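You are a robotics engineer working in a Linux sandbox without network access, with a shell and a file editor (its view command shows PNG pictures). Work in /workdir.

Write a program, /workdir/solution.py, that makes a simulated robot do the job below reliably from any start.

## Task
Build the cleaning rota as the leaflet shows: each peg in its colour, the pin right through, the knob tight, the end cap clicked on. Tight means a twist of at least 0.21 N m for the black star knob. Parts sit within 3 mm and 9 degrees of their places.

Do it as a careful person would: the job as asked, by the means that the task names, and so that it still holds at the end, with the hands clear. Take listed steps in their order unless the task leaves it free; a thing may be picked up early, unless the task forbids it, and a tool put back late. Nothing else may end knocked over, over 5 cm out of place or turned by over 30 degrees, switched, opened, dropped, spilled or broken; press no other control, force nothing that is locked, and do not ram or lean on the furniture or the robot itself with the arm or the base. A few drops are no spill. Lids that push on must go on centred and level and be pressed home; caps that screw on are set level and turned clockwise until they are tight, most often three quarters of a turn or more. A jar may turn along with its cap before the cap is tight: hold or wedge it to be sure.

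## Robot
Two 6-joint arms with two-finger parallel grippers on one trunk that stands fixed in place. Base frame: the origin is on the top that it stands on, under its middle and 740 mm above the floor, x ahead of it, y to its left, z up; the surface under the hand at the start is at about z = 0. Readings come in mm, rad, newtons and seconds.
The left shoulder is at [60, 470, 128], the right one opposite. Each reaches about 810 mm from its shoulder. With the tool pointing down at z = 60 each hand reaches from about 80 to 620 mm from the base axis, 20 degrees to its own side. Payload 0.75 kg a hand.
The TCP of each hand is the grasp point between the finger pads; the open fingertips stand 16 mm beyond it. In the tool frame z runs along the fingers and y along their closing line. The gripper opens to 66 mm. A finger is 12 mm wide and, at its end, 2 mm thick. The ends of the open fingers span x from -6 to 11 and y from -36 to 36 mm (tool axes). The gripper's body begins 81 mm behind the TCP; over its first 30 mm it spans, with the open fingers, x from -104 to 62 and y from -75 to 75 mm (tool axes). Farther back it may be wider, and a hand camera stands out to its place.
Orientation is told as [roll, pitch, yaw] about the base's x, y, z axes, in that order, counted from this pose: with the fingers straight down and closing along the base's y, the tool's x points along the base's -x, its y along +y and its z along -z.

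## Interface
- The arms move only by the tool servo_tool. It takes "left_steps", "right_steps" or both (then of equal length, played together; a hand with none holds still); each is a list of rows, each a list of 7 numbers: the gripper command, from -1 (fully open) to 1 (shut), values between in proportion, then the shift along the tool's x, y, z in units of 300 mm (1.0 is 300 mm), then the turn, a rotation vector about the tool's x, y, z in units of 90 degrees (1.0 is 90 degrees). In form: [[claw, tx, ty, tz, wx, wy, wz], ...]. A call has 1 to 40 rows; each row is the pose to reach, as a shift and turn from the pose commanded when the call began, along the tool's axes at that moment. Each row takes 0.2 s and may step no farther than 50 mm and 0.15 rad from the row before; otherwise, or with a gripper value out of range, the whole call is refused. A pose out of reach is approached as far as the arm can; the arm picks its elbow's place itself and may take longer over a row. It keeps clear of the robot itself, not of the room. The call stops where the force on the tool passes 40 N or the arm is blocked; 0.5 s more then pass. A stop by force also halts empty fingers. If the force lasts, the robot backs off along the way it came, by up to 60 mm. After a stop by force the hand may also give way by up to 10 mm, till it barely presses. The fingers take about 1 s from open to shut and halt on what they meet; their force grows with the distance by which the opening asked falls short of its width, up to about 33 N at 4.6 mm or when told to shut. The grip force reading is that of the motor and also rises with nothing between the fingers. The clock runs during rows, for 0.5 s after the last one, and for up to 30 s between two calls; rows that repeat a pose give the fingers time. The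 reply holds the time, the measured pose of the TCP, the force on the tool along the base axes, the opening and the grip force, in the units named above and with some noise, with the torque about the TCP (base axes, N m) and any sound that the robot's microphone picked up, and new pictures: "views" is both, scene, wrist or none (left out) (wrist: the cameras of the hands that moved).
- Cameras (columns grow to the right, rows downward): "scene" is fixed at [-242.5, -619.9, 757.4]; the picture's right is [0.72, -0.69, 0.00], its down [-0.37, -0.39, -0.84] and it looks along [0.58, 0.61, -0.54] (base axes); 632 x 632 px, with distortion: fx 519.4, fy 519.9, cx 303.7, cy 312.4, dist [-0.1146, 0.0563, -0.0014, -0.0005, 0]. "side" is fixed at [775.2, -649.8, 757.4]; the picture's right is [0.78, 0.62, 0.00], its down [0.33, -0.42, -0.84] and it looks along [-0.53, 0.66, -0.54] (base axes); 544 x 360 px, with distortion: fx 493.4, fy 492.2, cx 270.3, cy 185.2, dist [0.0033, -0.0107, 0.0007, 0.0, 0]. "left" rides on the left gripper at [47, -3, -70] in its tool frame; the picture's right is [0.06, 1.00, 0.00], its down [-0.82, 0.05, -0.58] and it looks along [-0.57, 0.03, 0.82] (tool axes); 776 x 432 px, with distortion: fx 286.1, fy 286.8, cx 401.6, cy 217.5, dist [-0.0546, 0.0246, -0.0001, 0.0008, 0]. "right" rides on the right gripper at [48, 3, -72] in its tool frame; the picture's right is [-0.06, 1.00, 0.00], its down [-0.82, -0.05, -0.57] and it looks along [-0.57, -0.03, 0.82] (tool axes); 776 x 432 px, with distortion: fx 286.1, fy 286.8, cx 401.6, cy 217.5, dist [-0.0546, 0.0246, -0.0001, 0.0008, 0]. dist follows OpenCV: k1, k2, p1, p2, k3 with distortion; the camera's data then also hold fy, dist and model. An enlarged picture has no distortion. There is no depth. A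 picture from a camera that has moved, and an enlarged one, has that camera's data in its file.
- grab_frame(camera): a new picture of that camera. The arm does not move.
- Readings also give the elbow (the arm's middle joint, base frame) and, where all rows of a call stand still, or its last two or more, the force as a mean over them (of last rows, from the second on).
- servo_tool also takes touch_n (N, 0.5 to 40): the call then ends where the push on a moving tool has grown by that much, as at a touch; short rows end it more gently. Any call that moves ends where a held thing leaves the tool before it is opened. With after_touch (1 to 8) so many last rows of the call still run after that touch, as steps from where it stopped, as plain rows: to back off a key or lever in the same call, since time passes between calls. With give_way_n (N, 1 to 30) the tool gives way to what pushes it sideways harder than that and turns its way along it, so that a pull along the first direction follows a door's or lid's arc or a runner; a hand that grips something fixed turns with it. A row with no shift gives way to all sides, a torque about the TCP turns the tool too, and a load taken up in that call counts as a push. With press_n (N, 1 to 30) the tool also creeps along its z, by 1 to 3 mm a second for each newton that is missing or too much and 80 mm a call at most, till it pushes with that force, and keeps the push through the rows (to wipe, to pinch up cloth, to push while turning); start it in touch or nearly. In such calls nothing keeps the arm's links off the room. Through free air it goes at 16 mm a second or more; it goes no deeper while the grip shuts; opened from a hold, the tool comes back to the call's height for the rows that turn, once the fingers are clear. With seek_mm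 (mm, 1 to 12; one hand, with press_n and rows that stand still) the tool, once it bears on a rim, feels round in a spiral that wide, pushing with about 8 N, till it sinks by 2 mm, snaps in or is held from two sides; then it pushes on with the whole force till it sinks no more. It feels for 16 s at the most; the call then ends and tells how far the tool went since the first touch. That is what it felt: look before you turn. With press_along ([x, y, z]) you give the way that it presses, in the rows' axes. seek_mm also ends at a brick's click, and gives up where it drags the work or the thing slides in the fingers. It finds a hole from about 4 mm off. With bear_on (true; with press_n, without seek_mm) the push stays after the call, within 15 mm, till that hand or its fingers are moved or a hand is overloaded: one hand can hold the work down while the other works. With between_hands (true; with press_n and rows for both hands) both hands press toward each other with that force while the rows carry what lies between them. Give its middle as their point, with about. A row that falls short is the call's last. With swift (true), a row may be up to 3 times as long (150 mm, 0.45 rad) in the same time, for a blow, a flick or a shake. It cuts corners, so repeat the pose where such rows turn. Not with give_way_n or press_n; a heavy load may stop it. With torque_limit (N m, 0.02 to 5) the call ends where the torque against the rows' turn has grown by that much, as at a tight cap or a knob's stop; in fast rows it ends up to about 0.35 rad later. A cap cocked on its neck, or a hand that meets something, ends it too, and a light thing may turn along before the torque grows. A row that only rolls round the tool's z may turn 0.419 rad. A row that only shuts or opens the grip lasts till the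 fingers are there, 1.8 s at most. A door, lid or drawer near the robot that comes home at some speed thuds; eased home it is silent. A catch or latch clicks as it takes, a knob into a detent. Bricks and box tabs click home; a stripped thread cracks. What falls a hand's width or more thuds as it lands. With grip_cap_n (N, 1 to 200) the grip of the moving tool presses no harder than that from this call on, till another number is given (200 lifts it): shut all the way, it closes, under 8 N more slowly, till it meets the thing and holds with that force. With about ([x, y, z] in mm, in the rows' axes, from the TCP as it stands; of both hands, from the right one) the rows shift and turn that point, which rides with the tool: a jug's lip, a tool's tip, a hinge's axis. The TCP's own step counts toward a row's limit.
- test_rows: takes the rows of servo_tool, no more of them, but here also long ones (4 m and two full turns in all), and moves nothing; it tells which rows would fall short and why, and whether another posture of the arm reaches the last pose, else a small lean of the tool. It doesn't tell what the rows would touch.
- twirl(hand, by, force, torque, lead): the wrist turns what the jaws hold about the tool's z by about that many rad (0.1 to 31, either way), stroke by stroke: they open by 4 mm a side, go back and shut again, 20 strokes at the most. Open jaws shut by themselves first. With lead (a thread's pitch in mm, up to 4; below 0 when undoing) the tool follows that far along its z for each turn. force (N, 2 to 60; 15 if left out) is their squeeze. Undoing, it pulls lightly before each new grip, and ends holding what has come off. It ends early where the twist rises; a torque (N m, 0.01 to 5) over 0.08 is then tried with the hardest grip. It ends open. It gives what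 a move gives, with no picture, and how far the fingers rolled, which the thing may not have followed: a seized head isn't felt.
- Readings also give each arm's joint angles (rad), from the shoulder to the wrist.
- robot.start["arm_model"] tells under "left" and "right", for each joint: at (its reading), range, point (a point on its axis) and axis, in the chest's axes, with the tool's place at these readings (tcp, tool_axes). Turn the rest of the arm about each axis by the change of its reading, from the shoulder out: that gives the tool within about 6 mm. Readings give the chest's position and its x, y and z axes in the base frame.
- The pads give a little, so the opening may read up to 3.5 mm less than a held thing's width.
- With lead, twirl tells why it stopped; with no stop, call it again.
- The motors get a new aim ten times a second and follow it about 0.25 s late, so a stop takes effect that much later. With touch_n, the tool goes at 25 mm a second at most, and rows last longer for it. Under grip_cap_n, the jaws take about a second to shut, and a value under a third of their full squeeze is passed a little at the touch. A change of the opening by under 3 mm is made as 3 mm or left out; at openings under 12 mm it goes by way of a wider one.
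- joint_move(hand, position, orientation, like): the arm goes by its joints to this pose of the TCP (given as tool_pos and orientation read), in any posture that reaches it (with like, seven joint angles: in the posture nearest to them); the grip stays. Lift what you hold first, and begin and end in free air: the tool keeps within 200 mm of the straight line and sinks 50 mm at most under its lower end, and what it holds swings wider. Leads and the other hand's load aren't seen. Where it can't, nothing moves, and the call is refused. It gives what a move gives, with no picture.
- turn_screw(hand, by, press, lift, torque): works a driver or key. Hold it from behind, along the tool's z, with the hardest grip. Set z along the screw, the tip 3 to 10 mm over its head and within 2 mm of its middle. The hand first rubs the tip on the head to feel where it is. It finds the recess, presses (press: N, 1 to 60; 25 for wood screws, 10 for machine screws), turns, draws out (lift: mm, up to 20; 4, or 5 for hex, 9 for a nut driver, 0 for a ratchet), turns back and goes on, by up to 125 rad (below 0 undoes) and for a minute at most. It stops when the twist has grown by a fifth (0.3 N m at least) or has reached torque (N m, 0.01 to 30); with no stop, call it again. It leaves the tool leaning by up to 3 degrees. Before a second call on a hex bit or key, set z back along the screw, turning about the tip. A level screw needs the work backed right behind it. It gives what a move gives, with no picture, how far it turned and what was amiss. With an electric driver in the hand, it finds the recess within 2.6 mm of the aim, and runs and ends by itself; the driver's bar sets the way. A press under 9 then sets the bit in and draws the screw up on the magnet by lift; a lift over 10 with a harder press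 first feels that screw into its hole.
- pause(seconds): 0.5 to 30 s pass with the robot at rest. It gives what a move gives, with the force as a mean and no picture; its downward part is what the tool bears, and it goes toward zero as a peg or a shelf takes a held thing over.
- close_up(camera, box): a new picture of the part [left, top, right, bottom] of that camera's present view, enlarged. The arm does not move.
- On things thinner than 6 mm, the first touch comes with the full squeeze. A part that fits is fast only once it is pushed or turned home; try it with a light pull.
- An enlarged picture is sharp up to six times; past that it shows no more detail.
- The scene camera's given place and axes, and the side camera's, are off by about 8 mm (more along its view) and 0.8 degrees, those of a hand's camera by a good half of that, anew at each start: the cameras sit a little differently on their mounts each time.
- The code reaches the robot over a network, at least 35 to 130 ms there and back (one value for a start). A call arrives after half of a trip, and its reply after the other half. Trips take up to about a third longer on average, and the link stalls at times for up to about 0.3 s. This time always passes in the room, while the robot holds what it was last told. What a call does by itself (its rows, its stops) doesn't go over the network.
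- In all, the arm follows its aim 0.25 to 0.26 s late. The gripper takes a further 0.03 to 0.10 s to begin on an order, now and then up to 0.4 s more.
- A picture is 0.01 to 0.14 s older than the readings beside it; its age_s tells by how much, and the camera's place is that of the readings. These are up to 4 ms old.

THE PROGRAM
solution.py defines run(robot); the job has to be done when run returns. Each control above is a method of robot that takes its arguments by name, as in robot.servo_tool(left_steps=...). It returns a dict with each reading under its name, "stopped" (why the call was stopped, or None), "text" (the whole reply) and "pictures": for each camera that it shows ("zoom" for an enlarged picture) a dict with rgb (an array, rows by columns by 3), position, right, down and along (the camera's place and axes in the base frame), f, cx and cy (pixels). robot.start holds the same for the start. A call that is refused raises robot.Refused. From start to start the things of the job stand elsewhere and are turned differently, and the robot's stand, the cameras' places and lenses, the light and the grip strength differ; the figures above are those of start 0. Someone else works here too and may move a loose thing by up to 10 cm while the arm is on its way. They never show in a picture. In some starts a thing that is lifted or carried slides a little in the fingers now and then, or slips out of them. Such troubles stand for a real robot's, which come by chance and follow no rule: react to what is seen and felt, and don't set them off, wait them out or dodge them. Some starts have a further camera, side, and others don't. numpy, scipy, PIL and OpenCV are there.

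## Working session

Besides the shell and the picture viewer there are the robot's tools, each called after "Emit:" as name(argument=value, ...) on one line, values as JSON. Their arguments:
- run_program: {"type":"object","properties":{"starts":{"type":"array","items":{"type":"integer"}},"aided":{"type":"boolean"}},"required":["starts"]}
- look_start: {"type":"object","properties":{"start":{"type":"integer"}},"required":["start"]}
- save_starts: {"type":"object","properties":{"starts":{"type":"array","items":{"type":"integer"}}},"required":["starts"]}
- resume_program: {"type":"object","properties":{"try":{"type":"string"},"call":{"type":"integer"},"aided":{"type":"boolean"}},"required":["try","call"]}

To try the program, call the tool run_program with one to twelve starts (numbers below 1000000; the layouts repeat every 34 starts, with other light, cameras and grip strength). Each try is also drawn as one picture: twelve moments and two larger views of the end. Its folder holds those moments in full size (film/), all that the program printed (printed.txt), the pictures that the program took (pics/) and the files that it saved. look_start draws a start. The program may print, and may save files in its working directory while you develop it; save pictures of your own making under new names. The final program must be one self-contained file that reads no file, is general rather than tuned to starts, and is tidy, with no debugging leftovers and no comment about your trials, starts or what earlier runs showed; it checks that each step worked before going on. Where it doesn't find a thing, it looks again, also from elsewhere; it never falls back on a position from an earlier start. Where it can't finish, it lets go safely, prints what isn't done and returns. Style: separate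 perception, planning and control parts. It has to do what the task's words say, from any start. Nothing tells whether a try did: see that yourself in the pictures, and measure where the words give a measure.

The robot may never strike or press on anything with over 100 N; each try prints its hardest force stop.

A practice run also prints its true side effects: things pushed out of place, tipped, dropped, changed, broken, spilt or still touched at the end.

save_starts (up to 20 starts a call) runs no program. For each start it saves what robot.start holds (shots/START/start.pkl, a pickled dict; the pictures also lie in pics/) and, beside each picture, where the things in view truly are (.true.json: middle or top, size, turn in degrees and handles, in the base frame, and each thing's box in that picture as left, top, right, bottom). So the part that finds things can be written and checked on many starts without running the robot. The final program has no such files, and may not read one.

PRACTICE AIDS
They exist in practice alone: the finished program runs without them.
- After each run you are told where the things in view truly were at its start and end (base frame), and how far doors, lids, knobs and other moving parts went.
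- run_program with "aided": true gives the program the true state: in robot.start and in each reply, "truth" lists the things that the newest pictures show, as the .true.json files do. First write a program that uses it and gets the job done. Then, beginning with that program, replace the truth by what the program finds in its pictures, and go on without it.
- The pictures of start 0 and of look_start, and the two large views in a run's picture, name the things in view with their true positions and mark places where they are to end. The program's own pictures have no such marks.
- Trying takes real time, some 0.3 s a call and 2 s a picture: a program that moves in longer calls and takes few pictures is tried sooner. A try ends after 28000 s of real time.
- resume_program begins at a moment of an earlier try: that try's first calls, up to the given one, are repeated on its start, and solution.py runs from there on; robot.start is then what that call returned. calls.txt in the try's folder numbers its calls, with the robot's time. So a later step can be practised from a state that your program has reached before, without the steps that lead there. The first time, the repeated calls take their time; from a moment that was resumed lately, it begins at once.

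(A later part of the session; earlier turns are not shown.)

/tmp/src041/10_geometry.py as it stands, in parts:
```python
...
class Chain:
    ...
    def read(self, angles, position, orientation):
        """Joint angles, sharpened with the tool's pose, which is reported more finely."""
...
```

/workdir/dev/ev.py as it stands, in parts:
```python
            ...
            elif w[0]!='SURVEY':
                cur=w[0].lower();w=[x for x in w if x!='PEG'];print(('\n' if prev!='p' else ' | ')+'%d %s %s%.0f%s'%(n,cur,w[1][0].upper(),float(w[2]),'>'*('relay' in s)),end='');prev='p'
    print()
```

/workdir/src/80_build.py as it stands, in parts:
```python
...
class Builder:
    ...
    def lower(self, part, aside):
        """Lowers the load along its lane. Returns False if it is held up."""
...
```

Emit:
run_program(starts=[47,50,53,36,65,45,60], aided=true)

```text
start 47: the program ran to its end; ended at 1415 s after 948 calls; force stops 0; side effects: none; picture: runs/041_start47/film.png
truly, at the start (base frame, mm): rota board middle [340.0, 148.0, 55.0], turned -91.0 degrees; flat spacer middle [472.0, -270.0, 4.0], turned -171.0 degrees; rota disc middle [287.0, 438.0, 14.0], turned 179.0 degrees; red room peg middle [328.0, -133.0, 26.0], turned -87.0 degrees; orange room peg middle [373.0, -84.0, 26.0], turned -87.0 degrees; yellow room peg middle [267.0, -11.0, 20.0], turned 113.0 degrees; green room peg middle [267.0, -159.0, 20.0], turned -137.0 degrees; blue room peg middle [376.0, -130.0, 26.0], turned -87.0 degrees; purple room peg middle [325.0, -87.0, 26.0], turned -87.0 degrees; black room peg middle [370.0, -39.0, 26.0], turned -87.0 degrees; white room peg middle [275.0, -235.0, 20.0], turned 176.0 degrees; red pointer middle [495.0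, 395.0, 4.0], turned -83.0 degrees; lock pin middle [517.0, -157.0, 35.0], turned -74.0 degrees; tall collar middle [453.0, -146.0, 10.0], turned 74.0 degrees; title plate middle [447.0, -57.0, 31.0], turned -80.0 degrees; black star knob middle [180.0, -208.0, 8.0], turned -51.0 degrees
truly, at the end (base frame, mm): rota board middle [340.0, 148.0, 55.0], turned -91.0 degrees; rota disc middle [329.0, 148.0, 40.0], turned -91.0 degrees; red room peg middle [383.0, 126.0, 41.0], turned 40.0 degrees; orange room peg middle [350.0, 95.0, 41.0], turned 53.0 degrees; yellow room peg middle [306.0, 96.0, 41.0], turned 101.0 degrees; green room peg middle [275.0, 127.0, 41.0], turned -149.0 degrees; blue room peg middle [275.0, 172.0, 41.0], turned -48.0 degrees; purple room peg middle [308.0, 202.0, 41.0], turned -128.0 degrees; black room peg middle [351.0, 202.0, 41.0], turned 86.0 degrees; white room peg middle [382.0, 170.0, 41.0], turned -99.0 degrees; red pointer middle [305.0, 148.0, 58.0], turned -91.0 degrees; lock pin middle [296.0, 149.0, 48.0], turned -125.0 degrees; tall collar middle [330.0, 148.0, 72.0], turned 164.0 degrees; title plate middle [453.0, 147.0, 41.0], turned -91.0 degrees; black star knob middle [330.0, 148.0, 89.0], turned -107.0 degrees; end cap middle [330.0, 148.0, 109.0], turned 162.0 degrees
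The rota is built.

start 50: the program ran to its end; ended at 1782 s after 1179 calls; force stops 0; side effects: none; picture: runs/041_start50/film.png
truly, at the start (base frame, mm): rota board middle [333.0, 83.0, 55.0], turned -86.0 degrees; flat spacer middle [172.0, -287.0, 4.0], turned 1.0 degrees; rota disc middle [229.0, 331.0, 14.0], turned -4.0 degrees; red room peg middle [268.0, -206.0, 10.0], turned 86.0 degrees; orange room peg middle [369.0, -132.0, 26.0], turned -90.0 degrees; yellow room peg middle [179.0, -75.0, 20.0], turned 93.0 degrees; green room peg middle [293.0, -295.0, 20.0], turned -49.0 degrees; blue room peg middle [415.0, -180.0, 11.0], turned -73.0 degrees; purple room peg middle [321.0, -132.0, 26.0], turned -90.0 degrees; black room peg middle [369.0, -86.0, 26.0], turned -90.0 degrees; white room peg middle [347.0, -292.0, 20.0], turned -66.0 degrees; red pointer middle [482.0, 368.0, 4.0], turned 50.0 degrees; lock pin middle [520.0, -330.0, 7.0], turned -101.0 degrees; tall collar middle [91.0, 114.0, 10.0], turned -72.0 degrees; title plate middle [460.0, -115.0, 31.0], turned -86.0 degrees; black star knob middle [164.0, -141.0, 8.0], turned -34.0 degrees
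truly, at the end (base frame, mm): rota board middle [332.0, 85.0, 55.0], turned -86.0 degrees; flat spacer middle [322.0, 85.0, 22.0], turned -165.0 degrees; rota disc middle [322.0, 85.0, 40.0], turned -87.0 degrees; red room peg middle [376.0, 66.0, 41.0], turned -54.0 degrees; orange room peg middle [347.0, 33.0, 41.0], turned 19.0 degrees; yellow room peg middle [302.0, 31.0, 41.0], turned -174.0 degrees; green room peg middle [270.0, 60.0, 41.0], turned -15.0 degrees; blue room peg middle [267.0, 103.0, 41.0], turned 21.0 degrees; purple room peg middle [297.0, 138.0, 41.0], turned 3.0 degrees; black room peg middle [341.0, 139.0, 41.0], turned -53.0 degrees; white room peg middle [374.0, 109.0, 41.0], turned -111.0 degrees; red pointer middle [298.0, 84.0, 58.0], turned -90.0 degrees; lock pin middle [289.0, 83.0, 48.0], turned 107.0 degrees; tall collar middle [323.0, 84.0, 72.0], turned 0.0 degrees; title plate middle [445.0, 92.0, 41.0], turned -87.0 degrees; black star knob middle [322.0, 84.0, 89.0], turned 24.0 degrees
The rota is built.

start 53: the program ran to its end; ended at 1602 s after 999 calls; force stops 0; side effects: none; picture: runs/041_start53/film.png
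truly, at the start (base frame, mm): rota board middle [284.0, 166.0, 55.0], turned 102.0 degrees; flat spacer middle [220.0, -158.0, 4.0], turned 123.0 degrees; rota disc middle [258.0, 420.0, 14.0], turned 177.0 degrees; red room peg middle [264.0, -125.0, 10.0], turned -87.0 degrees; orange room peg middle [369.0, -73.0, 26.0], turned -91.0 degrees; yellow room peg middle [323.0, -26.0, 26.0], turned -91.0 degrees; green room peg middle [316.0, -271.0, 20.0], turned -170.0 degrees; blue room peg middle [348.0, -222.0, 10.0], turned -4.0 degrees; purple room peg middle [262.0, -24.0, 11.0], turned 92.0 degrees; black room peg middle [371.0, -27.0, 26.0], turned -91.0 degrees; white room peg middle [518.0, -206.0, 20.0], turned -21.0 degrees; red pointer middle [438.0, 462.0, 4.0], turned -156.0 degrees; lock pin middle [536.0, -139.0, 7.0], turned 70.0 degrees; tall collar middle [193.0, -213.0, 10.0], turned -80.0 degrees; title plate middle [445.0, -76.0, 31.0], turned -79.0 degrees; black star knob middle [131.0, -70.0, 8.0], turned 161.0 degrees
truly, at the end (base frame, mm): rota board middle [284.0, 167.0, 55.0], turned 102.0 degrees; flat spacer middle [294.0, 170.0, 22.0], turned 45.0 degrees; rota disc middle [294.0, 170.0, 40.0], turned 102.0 degrees; red room peg middle [237.0, 181.0, 41.0], turned 150.0 degrees; orange room peg middle [261.0, 218.0, 41.0], turned 155.0 degrees; yellow room peg middle [304.0, 228.0, 41.0], turned -39.0 degrees; green room peg middle [341.0, 204.0, 41.0], turned -180.0 degrees; blue room peg middle [350.0, 160.0, 41.0], turned -100.0 degrees; purple room peg middle [327.0, 123.0, 41.0], turned 177.0 degrees; black room peg middle [283.0, 114.0, 41.0], turned 71.0 degrees; white room peg middle [246.0, 137.0, 41.0], turned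 20.0 degrees; red pointer middle [318.0, 175.0, 58.0], turned 101.0 degrees; lock pin middle [326.0, 177.0, 48.0], turned -52.0 degrees; tall collar middle [293.0, 170.0, 72.0], turned 168.0 degrees; title plate middle [173.0, 144.0, 41.0], turned 102.0 degrees; black star knob middle [294.0, 170.0, 89.0], turned -105.0 degrees
blue peg: it is not where it was
The rota is built.

start 36: the program ran to its end; ended at 2162 s after 1299 calls; force stops 0; side effects: none; picture: runs/041_start36/film.png
truly, at the start (base frame, mm): rota board middle [352.0, 108.0, 55.0], turned -79.0 degrees; flat spacer middle [578.0, -200.0, 4.0], turned -2.0 degrees; rota disc middle [253.0, 359.0, 14.0], turned 105.0 degrees; red room peg middle [321.0, -178.0, 26.0], turned -90.0 degrees; orange room peg middle [369.0, -132.0, 26.0], turned -90.0 degrees; yellow room peg middle [167.0, -42.0, 20.0], turned -128.0 degrees; green room peg middle [264.0, -89.0, 20.0], turned 48.0 degrees; blue room peg middle [369.0, -178.0, 26.0], turned -90.0 degrees; purple room peg middle [220.0, -103.0, 20.0], turned 101.0 degrees; black room peg middle [369.0, -86.0, 26.0], turned -90.0 degrees; white room peg middle [360.0, -279.0, 10.0], turned -6.0 degrees; red pointer middle [410.0, 352.0, 4.0], turned -142.0 degrees; lock pin middle [422.0, -323.0, 7.0], turned -133.0 degrees; tall collar middle [160.0, 167.0, 10.0], turned -14.0 degrees; title plate middle [467.0, -107.0, 31.0], turned -106.0 degrees; black star knob middle [194.0, -202.0, 8.0], turned -70.0 degrees
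truly, at the end (base frame, mm): rota board middle [351.0, 109.0, 55.0], turned -79.0 degrees; rota disc middle [342.0, 108.0, 40.0], turned -79.0 degrees; red room peg middle [398.0, 96.0, 41.0], turned -156.0 degrees; orange room peg middle [373.0, 60.0, 41.0], turned 132.0 degrees; yellow room peg middle [331.0, 51.0, 41.0], turned -49.0 degrees; green room peg middle [293.0, 76.0, 41.0], turned -114.0 degrees; blue room peg middle [285.0, 119.0, 41.0], turned -41.0 degrees; purple room peg middle [310.0, 156.0, 41.0], turned 66.0 degrees; black room peg middle [353.0, 164.0, 41.0], turned -57.0 degrees; white room peg middle [390.0, 140.0, 41.0], turned -16.0 degrees; red pointer middle [317.0, 103.0, 58.0], turned -80.0 degrees; lock pin middle [309.0, 101.0, 48.0], turned 125.0 degrees; tall collar middle [342.0, 107.0, 72.0], turned 66.0 degrees; title plate middle [462.0, 132.0, 41.0], turned -79.0 degrees; black star knob middle [341.0, 108.0, 89.0], turned 36.0 degrees; end cap middle [341.0, 108.0, 109.0], turned -79.0 degrees
green peg: it is not where it was
plate: not everything has stayed in its place
The rota is built.

start 65: the program ran to its end; ended at 1532 s after 968 calls; force stops 0; side effects: none; picture: runs/041_start65/film.png
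truly, at the start (base frame, mm): rota board middle [273.0, 84.0, 55.0], turned 1.0 degrees; flat spacer middle [467.0, 74.0, 4.0], turned -13.0 degrees; rota disc middle [246.0, 416.0, 14.0], turned 83.0 degrees; red room peg middle [321.0, -178.0, 26.0], turned -90.0 degrees; orange room peg middle [369.0, -132.0, 26.0], turned -90.0 degrees; yellow room peg middle [321.0, -86.0, 26.0], turned -90.0 degrees; green room peg middle [210.0, -254.0, 20.0], turned -30.0 degrees; blue room peg middle [369.0, -178.0, 26.0], turned -90.0 degrees; purple room peg middle [167.0, -120.0, 20.0], turned -101.0 degrees; black room peg middle [369.0, -86.0, 26.0], turned -90.0 degrees; white room peg middle [504.0, -233.0, 20.0], turned -161.0 degrees; red pointer middle [375.0, 291.0, 4.0], turned 159.0 degrees; lock pin middle [508.0, -315.0, 7.0], turned 121.0 degrees; tall collar middle [168.0, -208.0, 10.0], turned 98.0 degrees; title plate middle [441.0, -92.0, 31.0], turned -96.0 degrees; black star knob middle [220.0, -151.0, 8.0], turned -53.0 degrees
truly, at the end (base frame, mm): rota board middle [273.0, 83.0, 55.0], turned 1.0 degrees; flat spacer middle [273.0, 74.0, 22.0], turned 16.0 degrees; rota disc middle [273.0, 74.0, 40.0], turned 1.0 degrees; red room peg middle [295.0, 128.0, 41.0], turned -138.0 degrees; orange room peg middle [326.0, 98.0, 41.0], turned 23.0 degrees; yellow room peg middle [327.0, 53.0, 41.0], turned -125.0 degrees; green room peg middle [296.0, 22.0, 41.0], turned 40.0 degrees; blue room peg middle [252.0, 20.0, 41.0], turned 74.0 degrees; purple room peg middle [220.0, 51.0, 41.0], turned -24.0 degrees; black room peg middle [219.0, 95.0, 41.0], turned -27.0 degrees; white room peg middle [251.0, 127.0, 41.0], turned -110.0 degrees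; red pointer middle [274.0, 49.0, 58.0], turned 0.0 degrees; lock pin middle [274.0, 41.0, 48.0], turned 125.0 degrees; tall collar middle [274.0, 74.0, 72.0], turned -70.0 degrees; title plate middle [272.0, 197.0, 41.0], turned 1.0 degrees; black star knob middle [274.0, 73.0, 89.0], turned -167.0 degrees
The rota is built.

start 45: the program ran to its end; ended at 1499 s after 935 calls; force stops 0; side effects: none; picture: runs/041_start45/film.png
truly, at the start (base frame, mm): rota board middle [311.0, 345.0, 55.0], turned -92.0 degrees; flat spacer middle [213.0, 130.0, 4.0], turned 37.0 degrees; rota disc middle [183.0, 649.0, 14.0], turned -109.0 degrees; red room peg middle [321.0, 72.0, 26.0], turned -90.0 degrees; orange room peg middle [369.0, 118.0, 26.0], turned -90.0 degrees; yellow room peg middle [265.0, 157.0, 20.0], turned -86.0 degrees; green room peg middle [230.0, 13.0, 20.0], turned -169.0 degrees; blue room peg middle [369.0, 72.0, 26.0], turned -90.0 degrees; purple room peg middle [321.0, 118.0, 26.0], turned -90.0 degrees; black room peg middle [369.0, 164.0, 26.0], turned -90.0 degrees; white room peg middle [387.0, -78.0, 20.0], turned 69.0 degrees; red pointer middle [547.0, 631.0, 4.0], turned -82.0 degrees; lock pin middle [595.0, 75.0, 7.0], turned -153.0 degrees; tall collar middle [69.0, 242.0, 10.0], turned 176.0 degrees; title plate middle [460.0, 129.0, 31.0], turned -87.0 degrees; black star knob middle [154.0, 117.0, 8.0], turned 160.0 degrees
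truly, at the end (base frame, mm): rota board middle [311.0, 345.0, 55.0], turned -92.0 degrees; flat spacer middle [301.0, 345.0, 22.0], turned 133.0 degrees; rota disc middle [301.0, 345.0, 40.0], turned -91.0 degrees; red room peg middle [354.0, 322.0, 41.0], turned -41.0 degrees; orange room peg middle [322.0, 291.0, 41.0], turned -88.0 degrees; yellow room peg middle [278.0, 293.0, 41.0], turned -102.0 degrees; green room peg middle [247.0, 325.0, 41.0], turned -40.0 degrees; blue room peg middle [248.0, 369.0, 41.0], turned -100.0 degrees; purple room peg middle [280.0, 399.0, 41.0], turned -74.0 degrees; black room peg middle [325.0, 398.0, 41.0], turned -21.0 degrees; white room peg middle [355.0, 366.0, 41.0], turned 10.0 degrees; red pointer middle [276.0, 346.0, 58.0], turned -93.0 degrees; lock pin middle [268.0, 346.0, 48.0], turned -58.0 degrees; tall collar middle [301.0, 344.0, 72.0], turned -78.0 degrees; title plate middle [424.0, 342.0, 41.0], turned -92.0 degrees; black star knob middle [301.0, 345.0, 89.0], turned -159.0 degrees
white peg: it is not where it was
The rota is built.

start 60: the program ran to its end; ended at 2059 s after 1306 calls; force stops 0; side effects: none; picture: runs/041_start60/film.png
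truly, at the start (base frame, mm): rota board middle [280.0, 195.0, 55.0], turned 59.0 degrees; flat spacer middle [70.0, -140.0, 4.0], turned 5.0 degrees; rota disc middle [305.0, 489.0, 14.0], turned 35.0 degrees; red room peg middle [162.0, -89.0, 20.0], turned -164.0 degrees; orange room peg middle [375.0, -72.0, 26.0], turned -92.0 degrees; yellow room peg middle [329.0, -25.0, 26.0], turned -92.0 degrees; green room peg middle [244.0, -163.0, 20.0], turned -105.0 degrees; blue room peg middle [373.0, -118.0, 26.0], turned -92.0 degrees; purple room peg middle [249.0, -20.0, 20.0], turned 132.0 degrees; black room peg middle [377.0, -26.0, 26.0], turned -92.0 degrees; white room peg middle [371.0, -164.0, 26.0], turned -92.0 degrees; red pointer middle [454.0, 489.0, 4.0], turned -169.0 degrees; lock pin middle [402.0, -253.0, 7.0], turned -138.0 degrees; tall collar middle [598.0, -75.0, 10.0], turned -84.0 degrees; title plate middle [443.0, -73.0, 31.0], turned -87.0 degrees; black star knob middle [229.0, -105.0, 8.0], turned -28.0 degrees
truly, at the end (base frame, mm): rota board middle [278.0, 198.0, 55.0], turned 59.0 degrees; flat spacer middle [287.0, 194.0, 22.0], turned -129.0 degrees; rota disc middle [287.0, 193.0, 40.0], turned 58.0 degrees; red room peg middle [253.0, 241.0, 41.0], turned -95.0 degrees; orange room peg middle [296.0, 250.0, 41.0], turned 21.0 degrees; yellow room peg middle [335.0, 227.0, 41.0], turned -14.0 degrees; green room peg middle [344.0, 184.0, 41.0], turned 3.0 degrees; blue room peg middle [320.0, 146.0, 41.0], turned -100.0 degrees; purple room peg middle [278.0, 137.0, 41.0], turned 136.0 degrees; black room peg middle [240.0, 159.0, 41.0], turned 10.0 degrees; white room peg middle [230.0, 204.0, 41.0], turned -85.0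 degrees; red pointer middle [308.0, 180.0, 58.0], turned 57.0 degrees; lock pin middle [315.0, 176.0, 48.0], turned -38.0 degrees; tall collar middle [287.0, 193.0, 72.0], turned 98.0 degrees; title plate middle [180.0, 256.0, 41.0], turned 59.0 degrees; black star knob middle [287.0, 193.0, 89.0], turned 121.0 degrees
knob: it is not in its place, or has jolted others out of theirs
The rota is built.
```

```bash
cd /workdir/dev; python3 - <<'EOF'
s=open('ev.py').read()
s=s.replace("cur=w[0].lower();w=[x for x in w if x!='PEG'];print(","cur=w[0].lower();w=[x for x in w if x!='PEG']\n                if prev=='p' and abs(float(w[2]))<20 and cur not in('knob','plate','cap'): print(' '+cur[:2],end='');continue\n                print(")
open('ev.py','w').write(s)
EOF
python3 ev.py 041_start{47,50,53,36,65,45,60} | cut -c1-420
```

```text
== 041_start47
52 spacer R0> sp di po | 181 pin R45 wh wh gr gr re re bl bl bl ye or or pu co co | 737 knob L37 T T T | 856 cap L0 snap | 900 plate L37
948 END cpu 109 mem 407
== 041_start50
52 spacer R28 di B130 B150 po | 213 pin R53 wh wh gr gr | 417 red R53> re
   464 [l z85 w20] disc(1) -1 1 0 2 0
   485 [l z75 w20] disc(1) 1 -1 1 -2 4
   522 [l z74 w20] disc(1) 0 0 0 -2 0
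   592 [l z60 w20] disc(1) -1 1 -1 2 -4
607 blue R-87> | 626 blue L53> bl bl ye or or pu pu co | 964 knob L15 T T T | 1089 cap L0 snap | 1129 plate L45
1179 END cpu 141 mem 395
== 041_start53
50 spacer L28 di po | 157 pin R-87> | 178 pin L53 wh wh gr gr | 331 red R53> re | 392 blue R87>
394 SETBACK blue peg it is not where it was 
456 blue R105> | 479 blue L53> bl bl ye or | 671 purple L53> pu | 740 collar L37 | 773 knob L0 T T T | 903 cap L0 snap | 957 plate L37
999 END cpu 142 mem 452
== 041_start36
52 spacer R-15> sp di po | 178 pin R53 | 245 white R87> | 265 white R53> wh gr gr
349 SETBACK green peg it is not where it was 
412 green R53> gr re re bl bl bl bl ye or or pu co | 866 knob L37 T T T | 999 cap L0 snap | 1047 plate R0> | 1067 plate L15 B1093 B1108 B1123
1158 SETBACK plate not everything has stayed in its place 
1218 plate L15 B1244 B1260
1299 END cpu 185 mem 431
== 041_start65
50 spacer L0 di po | 161 pin R-87> | 182 pin L53 wh wh gr gr re re bl bl bl ye or or pu | 681 collar R28 | 726 knob L28 T T T | 858 cap L0 snap | 900 plate R0> | 921 plate L0
968 END cpu 130 mem 371
== 041_start45
50 spacer L0 di po | 167 pin L-70> | 188 pin L53 wh wh
244 SETBACK white peg it is not where it was 
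305 white L-87> | 325 white R53> wh gr re bl bl ye or pu co | 708 knob L0 T T T | 837 cap L0 snap | 899 plate L0
935 END cpu 126 mem 488
== 041_start60
50 spacer L15 di po | 182 pin R-87> | 204 pin L53 wh wh gr gr re bl bl bl ye or pu | 657 collar R37> co | 710 knob L15
   787 [l z100 w27] disc(1) -2 3 0 1 0
   807 [l z100 w27] board(1) -2 3 0 0 0; disc(1) 1 0 0 -2 0; orange(1) 2 -4 8 57 18; blue(1) -25 8 7 -34 90; black(1) 13 -23 6 -129 91 T T
   826 [l z102 w27] orange(1) 0 4 -9 1 -18 T
841 SETBACK knob it is not in its place, or has jolted others out of theirs 
902 black L-37> bl | 960 blue L-154> | 978 blue L87> | 997 blue L53> bl B1046 B1080 B1102 B1126 B1150 T T T | 1222 cap L0 snap | 1264 plate L37
1306 END cpu 204 mem 909
```

```bash
cd /workdir; ls; wc -l src/*; ls runs | tail -20
```

```text
__pycache__
dev
pics
runs
shots
solution.py
src
start0
    23 src/00_head.py
   156 src/10_geometry.py
   175 src/20_parts.py
    73 src/25_kit.py
   176 src/30_views.py
    61 src/35_colour.py
   112 src/40_fit.py
    92 src/45_votes.py
   297 src/50_scene.py
   281 src/60_plan.py
   178 src/70_arm.py
   424 src/80_build.py
  2048 total
039_start23
039_start24
039_start25
039_start26
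039_start28
039_start30
040_start10
040_start11
040_start12
040_start18
040_start31
040_start32
040_start33
041_start36
041_start45
041_start47
041_start50
041_start53
041_start60
041_start65
```

```bash
cd /workdir; cat src/80_build.py
```

```text
# ======================================================================================
# Control: the job
# ======================================================================================

class Builder:
    """Works through the leaflet with one arm at a time."""

    def __init__(self, robot):
        self.arms = [Arm(robot, side) for side in STATIONS]
        self.hands = [arm.hand for arm in self.arms]
        self.scene = Scene(make_parts(), [arm.chain.shoulder for arm in self.arms])
        self.arm, self.held, self.load, self.span = self.arms[0], None, None, 0.0
        self.surveys, self.calibrated = 0, False

    # ---- moving about

    def use(self, hand):
        if hand is not self.arm.hand:
            self.go(PARKED)
            self.arm = self.arms[self.hands.index(hand)]

    def body(self, opening, load=None):
        return Body(self.arm.hand, opening, self.scene.obstacles(), load)

    def go(self, goal):
        """Takes the arm round the obstacles to a posture, or to a pose of its tool."""
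        arm = self.arm
        body = self.body(max(arm.opening, arm.asked_opening), self.load)
        route = body.route(arm.angles, goal if goal.ndim == 1 else arm.hand.solve(goal))
        if route is None:
            raise Setback("there is no free way")
        arm.travel(route)

    def back_off(self):
        """Lifts the hand out of whatever it is at, and off the post if it is near."""
        arm, board = self.arm, self.scene.board.place
        tip = apply(arm.tool, PAD)
        by_post = board is not None and length((tip - board[:3, 3])[:2]) < 90
        rise = (POST_TOP + 35 if by_post else 55) - tip[2]
        if rise > 0:
            arm.slide(rise * UP)

    # ---- looking

    def tour(self, postures):
        """Views from those of the postures that the arm can get to."""
        views, self.arm.asked_opening = [], Arm.WIDE
        for posture in postures:
            with contextlib.suppress(Setback):
                self.go(posture)
                views.append(self.arm.look())
        return views

    def survey(self):
        """Looks over the table with both hands, each time from slightly different places."""
        views, swing = [], (0, 3, -3)[self.surveys % 3]
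        self.surveys += 1
        for arm in self.arms[::-1]:
            self.use(arm.hand)
            views += self.tour(station(arm.chain, bearing + swing, *rest) for bearing, *rest in STATIONS[arm.side])
            arm.hand.table = table_colour([view for view in views if view.hand is arm.hand])
        TRACE("SURVEY", len(views))  # DEV
        if not self.calibrated:
            calibrate(self.hands, views)
            self.scene.find_board(Votes(views))
            calibrate(self.hands, views, self.scene.board.place)
            self.calibrated = True
        votes = Votes(views)
        self.scene.find_board(votes)
        if any(part.built for part in self.scene.parts):
            self.scene.review(near := self.look_round())
            votes.views = views + near
        self.scene.take_stock(votes)
        TRACE("found", *["%s %.2f" % (p.name[:3], p.score if p.place is not None else -1) for p in self.scene.parts if not p.built])  # DEV

    def over_post(self, height, roll):
        """Chooses the arm nearest to the post, and gives its posture that points down on it."""
        spot = apply(self.scene.board.place, height * UP)
        self.use(min(self.hands, key=lambda hand: length(hand.chain.shoulder - spot)))
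        return above(self.arm.hand, spot, roll)

    def look_round(self):
        """Views of the rota from three sides."""
        views = self.tour([self.over_post(170, roll) for roll in (-2.0, 0, 2.0)])
        if not views or not self.scene.track(self.scene.board, views):
            raise Setback("the board is not where it was")
        return views

    def verify(self, part):
        """Makes sure that a part is in its place and no peg is gone: at a glance, or else from three sides."""
        scene, views = self.scene, [self.arm.look()]
        if part.is_peg:
            scene.track(scene.named["disc"], views)
        plain = scene.confirm(part, views) and not any(scene.is_missed(peg, views) for peg in scene.parts if peg.done)
        if not plain and scene.review(self.look_round()):
            raise Setback("it is not in its place, or has jolted others out of theirs")

    def screens(self, view):
        return [Thing(self.load.shape, view.tool @ self.load.place)] if self.load else []

    def sight(self, thing, view, close_up=None):
        """Makes sure of the place of the board or of a built part."""
        if not self.scene.track(thing, [view], screens=self.screens(view), close_up=close_up):
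            raise Setback(f"the {thing.name} is not where it was")

    def check_load(self, view, close_up=None):
        """Measures how the load sits in the fingers. Returns False if it has slid."""
        if not self.grips():
            raise Setback("it has slipped in the fingers")
        return track_load(self.load, view, close_up)

    # ---- taking and putting down

    def grips(self):
        return -4 < self.arm.opening - self.span < 2

    def take(self, part, transfer):
        arm, grip = self.arm, transfer.grip
        self.span, arm.asked_opening = transfer.width, transfer.opening
        self.go(shifted(part.place @ grip, 45 * UP))
        least = (0.4 if part.shape is PIN else 0.33) * 0.75 ** part.doubts(part.middle)
        if not self.scene.track(part, [arm.look()], least):
            part.refuted += (part.middle,)
            raise Setback("it is not where it was")
        tool = part.place @ grip
        arm.travel(arm.hand.solve(shifted(tool, np.outer([28, 20], UP))))
        for height in (12, 5, 0.3, 0, -0.3, -0.6):
            miss = arm.approach(PAD, apply(tool, PAD) + height * UP)
            if miss[2] < -6:
                raise Setback("something is in the way of the fingers")
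            if height - miss[2] < 1.1:
                break
        arm.set_fingers(0)
        held = inverse(arm.tool) @ part.place
        TRACE("  shut", arm.opening, apply(held, apply(grip, PAD)) - PAD, miss)  # DEV
        if not self.grips():
            arm.set_fingers(transfer.opening)
            raise Setback("the fingers missed it")
        held[1, 3] -= apply(held, apply(grip, PAD))[1]
        self.held, self.load, part.place, part.handled = part, Thing(part.shape, held), None, True
        arm.slide(35 * UP)
        self.check_load(arm.look())

    def carry(self, places, drop, rise):
        """Brings the load above the handiest of some places, and returns that place."""
        place = handiest(self.held, self.load.place, places, self.body(self.span + FINGER_ROOM), drop, rise)
        if place is None:
            raise Setback("it cannot be set down as it is held")
        self.go(shifted(place, rise * UP) @ inverse(self.load.place))
        return place

    def level(self, place, *heights):
        """Turns the load as it is to be at a place, and comes down through some heights above it."""
        self.arm.travel(self.arm.hand.solve(shifted(place, np.outer(heights, UP)) @ inverse(self.load.place)))

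    def release(self, place, rise=45):
        self.arm.set_fingers(self.arm.opening + FINGER_ROOM + 1.5)
        self.held.place, self.held, self.load = place, None, None
        self.arm.slide(rise * UP, step=20)

    def put_down(self, places):
        part, place = self.held, self.carry(places, 0, 25)
        track_load(self.load, self.arm.look())
        self.level(place, 22, 16)
        for height in (9, 3, -0.3):
            if self.arm.approach(self.load.place[:3, 3], place[:3, 3] + height * UP)[2] < -10:
                self.scene.clutter.append(Thing(part.shape, place))
                raise Setback("something lies where it was to be put")
        self.release(place)
        if not self.scene.track(part, [self.arm.look()]):
            raise Setback("it did not stay where it was put")

    def free_hand(self):
        """Gets the hand clear, and puts what it still holds on the table."""
        if not self.held and self.arm.asked_opening < self.arm.opening - 3:
            self.arm.set_fingers(self.arm.opening + FINGER_ROOM + 5)
        for way in (self.put_aside, self.put_aside, self.let_go):
            self.back_off()
            if not self.held or self.arm.opening < 2:
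                self.held = self.load = None
                return
            with contextlib.suppress(*TROUBLES):
                way()
        if self.held:
            raise Setback("the hand cannot be freed")

    def put_aside(self):
        places = rests(self.held, self.hands, self.scene.obstacles())
        if not places or handiest(self.held, self.load.place, places, self.body(self.span + FINGER_ROOM), 0, 25) is None:
            places = rests_as_held(self.load, self.hands, self.scene.obstacles())
        self.put_down(places)

    def let_go(self):
        """Lowers the load onto whatever is under it, and leaves it there."""
        depths = np.arange(1.0, 300, 2)
        body = self.body(self.span + FINGER_ROOM, self.load)
        angles = self.arm.hand.solve(shifted(self.arm.tool, np.outer(-depths, UP)))
        free = body.reaches(angles) & (np.minimum(*body.gap(np.nan_to_num(angles))) > 2)
        self.arm.slide(-depths[free.argmin()] * UP)
        self.release(None)

    # ---- fitting

    def line_up(self, closely):
        """Measures the load and what it goes into, from the same view. Returns False if the load has slid."""
        part, view = self.held, self.arm.look()
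        close_up = self.arm.close_up(view, apply(view.tool, self.load.middle)) if closely else None
        if not self.check_load(view, close_up):
            return False
        for name in dict.fromkeys(("board", *part.guides)):
            self.sight(self.scene.named[name], view, close_up if name == "disc" else None)
        return True

    def steer(self, height, aside=0.0):
        """Brings the load's foot to its lane at some height. Returns what is left to go."""
        part, lane = self.held, shifted(self.scene.lane(self.held, height), aside)
        if part.is_peg or height > part.entry - 4:
            self.arm.glide(lane @ inverse(self.load.place), self.load.place[:3, 3])
        else:
            self.arm.approach(self.load.place[:3, 3], lane[:3, 3])
        miss = (lane - self.arm.tool @ self.load.place)[:3, 3]
        TRACE("  down", height, "%.2f %.2f %.2f" % tuple(miss), self.arm.push)  # DEV
        return miss

    def load_height(self):
        """How far the load is above its built place."""
        return (self.arm.tool @ self.load.place - self.scene.goal(self.held, self.held.host))[2, 3]

    def poise(self, part, aside, tolerance):
        """Brings the load to just above where it begins to engage. Returns whether it is centred there."""
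        if not self.line_up(closely=False):
            return False
        for height in (12, 9, 6):
            self.steer(part.entry + height)
        if not self.line_up(closely=part.shape is not DISC):
            return False
        early, late = ((3.7, 1.6), (-0.5, -1)) if part.is_peg else ((3.5,), (1.8, 0.9, 0.3))
        for height in early:
            self.steer(part.entry + height, aside)
        return any(length(self.steer(part.entry + height, aside)[:2]) < tolerance for height in late)

    def lower(self, part, aside):
        """Lowers the load along its lane. Returns False if it is held up."""
        def held_up():
            return self.load_height() > height + 2 or self.arm.push > free + 14

        free = self.arm.push
        heights = np.linspace(part.entry - 5.5, part.drop, int((part.entry - 5.5 - part.drop) / 7) + 2)
        for height in (part.entry - 1, part.entry - 3, *heights):
            self.steer(height, aside)
            if held_up():
                self.arm.slide(-3 * UP)
                TRACE("  more", self.load_height(), self.arm.push)  # DEV
            if held_up():
                return self.load_height() < part.drop + (9 if part.shape is PIN else 1.5 if part.shape is PLATE else 3)
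        return True

    def lower_peg(self, peg, aside):
        """Lowers a peg in small steps, with an eye on the loose disc, since a jolt
        would throw the other pegs out. Returns False as soon as the peg bears on it."""
        def dip():
            view = self.arm.look()
            return self.scene.dip(peg, view, self.screens(view))

        level = dip()
        for height in np.linspace(peg.entry - 2.3, peg.drop, 8):
            self.steer(height, aside)
            if self.load_height() > height + 2 or height > peg.drop and dip() > level + 0.007:
                return self.load_height() < peg.drop + 3
        return True

    def insert(self, part):
        arm, scene, balks = self.arm, self.scene, 0
        lower, tolerance, pace = (self.lower_peg, 0.5, 0.3) if part.is_peg else (self.lower, 0.6, 1.0)
        spun = self.carry(scene.goal(part), part.drop, part.entry + 16)
        self.load.place = self.load.place @ inverse(spun) @ scene.goal(part)
        for attempt in range(len(SEARCH)):
            aside = arm.tool[:3, :2] @ (PARALLAX + pace * SEARCH[balks]) * [1, 1, 0]
            if self.poise(part, aside, tolerance + 0.03 * attempt):
                if lower(part, aside):
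                    break
                balks += 1
                TRACE("BALK")  # DEV
            arm.slide((part.entry + 18 - self.load_height()) * UP, self.load.place[:3, 3], 2)
            self.level(scene.lane(part, part.entry), 24, 16)
        else:
            raise Setback("it does not go in")
        self.release(scene.goal(part, part.host), max(45, part.entry - part.drop + 15))
        part.built = True
        self.verify(part)

    def twist(self, angle, limit):
        """Takes a new grip on the knob and turns it clockwise. Returns whether the twist reached the limit."""
        arm, knob = self.arm, self.scene.named["knob"]
        if lobes := (arm.angles[5] + ROLL_REACH + 0.15) // LOBE:
            arm.roll(-lobes * LOBE)
        self.sight(self.scene.board, arm.look())
        for height in (7.5, 5.5, 3.5):
            target = apply(self.scene.goal(knob), height * UP)
            arm.approach(FINGER_END, target)
        arm.set_fingers(0)
        angle = min(angle, ROLL_REACH - arm.angles[5])
        stopped = arm.opening > 21 and arm.roll(angle, THREAD * angle, torque_limit=limit)
        TRACE("  twist", angle, stopped, arm.angles[5] + ROLL_REACH, "%.2f" % arm.reply[arm.side + "_ft_torque"][2], arm.opening, target - apply(arm.tool, FINGER_END), np.array(arm.reply[arm.side + "_ft_force"]), truth("knob"), truth("board"))  # DEV
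        arm.ease()
        arm.set_fingers(knob.width + 16)
        arm.slide(8 * UP, FINGER_END)
        return stopped

    def tighten(self, knob):
        """Runs the knob down its thread, pulls it up hard, and tests that it then bears more than the twist asked."""
        posture = self.over_post(POST_TOP + 35, -ROLL_REACH)
        self.arm.asked_opening = knob.width + 16
        self.go(posture)
        for _ in range(14):
            if self.twist(2 * ROLL_REACH, 0.12):
                self.twist(0.6, TIGHT + 0.11)
                if self.twist(0.5, TIGHT + 0.02):
                    break
        else:
            raise Setback("it does not get tight")
        self.check_down(knob)

    def press(self, part):
        """Presses a part home with the shut fingertips, till it clicks or bears a hard push."""
        posture = self.over_post(POST_TOP + 45, 0)
        arm = self.arm
        arm.asked_opening = 0
        self.go(posture)
        self.sight(self.scene.board, arm.look())
        for height in (30, 12, 6, 2):
            arm.approach(FINGER_TIP, apply(part.place, part.shape.height * UP) + height * UP)
        for _ in range(24):
            if "snap" in arm.sounds or arm.push > 33:
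                break
            arm.slide(-1.5 * UP, FINGER_TIP)
            TRACE("  press", apply(arm.tool, FINGER_TIP) - apply(self.scene.goal(part), part.shape.height * UP), np.array(arm.reply[arm.side + "_ft_force"]))  # DEV
        else:
            raise Setback("the fingertips did not meet it")
        arm.ease()
        self.check_down(part)

    def check_down(self, part):
        self.arm.slide(40 * UP)
        self.arm.set_fingers(part.width + 16)
        part.place = self.scene.goal(part)
        self.verify(part)
        if self.scene.rise(part, part.place) > 2.5:
            raise Setback("it is not right down")

    # ---- the whole job

    def install(self, part):
        for _ in range(7):
            if part.built:
                break
            if part.place is None:
                part.refuted = ()
                raise Setback("it is not to be seen")
            transfer = plan_transfer(part, self.scene.goal(part), self.hands, self.scene.obstacles(part))
            if transfer is None:
                part.refuted += (part.middle,) * (not part.doubts(part.middle))
                raise Setback("the fingers cannot get at it")
            self.use(transfer.hand)
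            TRACE(part.name.upper(), self.arm.side, np.degrees(np.arctan2(transfer.grip[2, 0], -transfer.grip[2, 2])), transfer.cost, "relay" * (transfer.rest is not None), STATE(self))  # DEV
            self.take(part, transfer)
            self.arm.sounds = ""
            if transfer.rest is None:
                self.insert(part)
            else:
                self.put_down(transfer.rest)
        else:
            raise Setback("no grip on it suits its place")
        if part.shape is KNOB:
            self.tighten(part)
        if part.shape is CAP or part.shape is PIN and self.scene.rise(part, part.place) > 2.5:
            self.press(part)
        part.done = True

    def next_part(self):
        """The first part that is not done. The pegs go in so that the disc stays balanced; a troublesome one waits."""
        todo = [part for part in self.scene.parts if not part.done]
        if todo and todo[0].is_peg:
            weight = LOCK / 2 + sum(part.goal for part in self.scene.parts if part.is_peg and part.done)
            return min((part for part in todo if part.is_peg),
                       key=lambda part: (part.setbacks > 1, length((weight + part.goal)[:2])))
        return todo[0] if todo else None

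    def build(self):
        """After every setback, frees the hand and takes stock of the table anew."""
        for _ in range(ROUNDS):
            part = self.scene.board
            try:
                self.free_hand()
                self.survey()
                while part := self.next_part():
                    self.install(part)
                    upcoming = self.next_part()
                    stage_ends = upcoming is None or part.is_peg and not upcoming.is_peg
                    if stage_ends and self.scene.review(self.look_round()):
                        raise Setback("not everything has stayed in its place")
                return
            except TROUBLES as setback:
                print(f"{part.name}: {setback}")
                TRACE("SETBACK", part.name, setback, "" if isinstance(setback, Setback) else "CRASH " + _tb.format_exc())  # DEV
                part.setbacks += 1
                if part.setbacks > GIVE_UP:
                    return

    def finish(self):
        for step in (self.free_hand, lambda: self.go(PARKED)):
            with contextlib.suppress(*TROUBLES):
                step()
        undone = [part.name for part in self.scene.parts if not part.done]
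        print("Not done: " + ", ".join(undone) if undone else "The rota is built.")


def run(robot):
    builder = Builder(robot)
    RESUME(builder)  # DEV
    builder.build()
    builder.finish()
```

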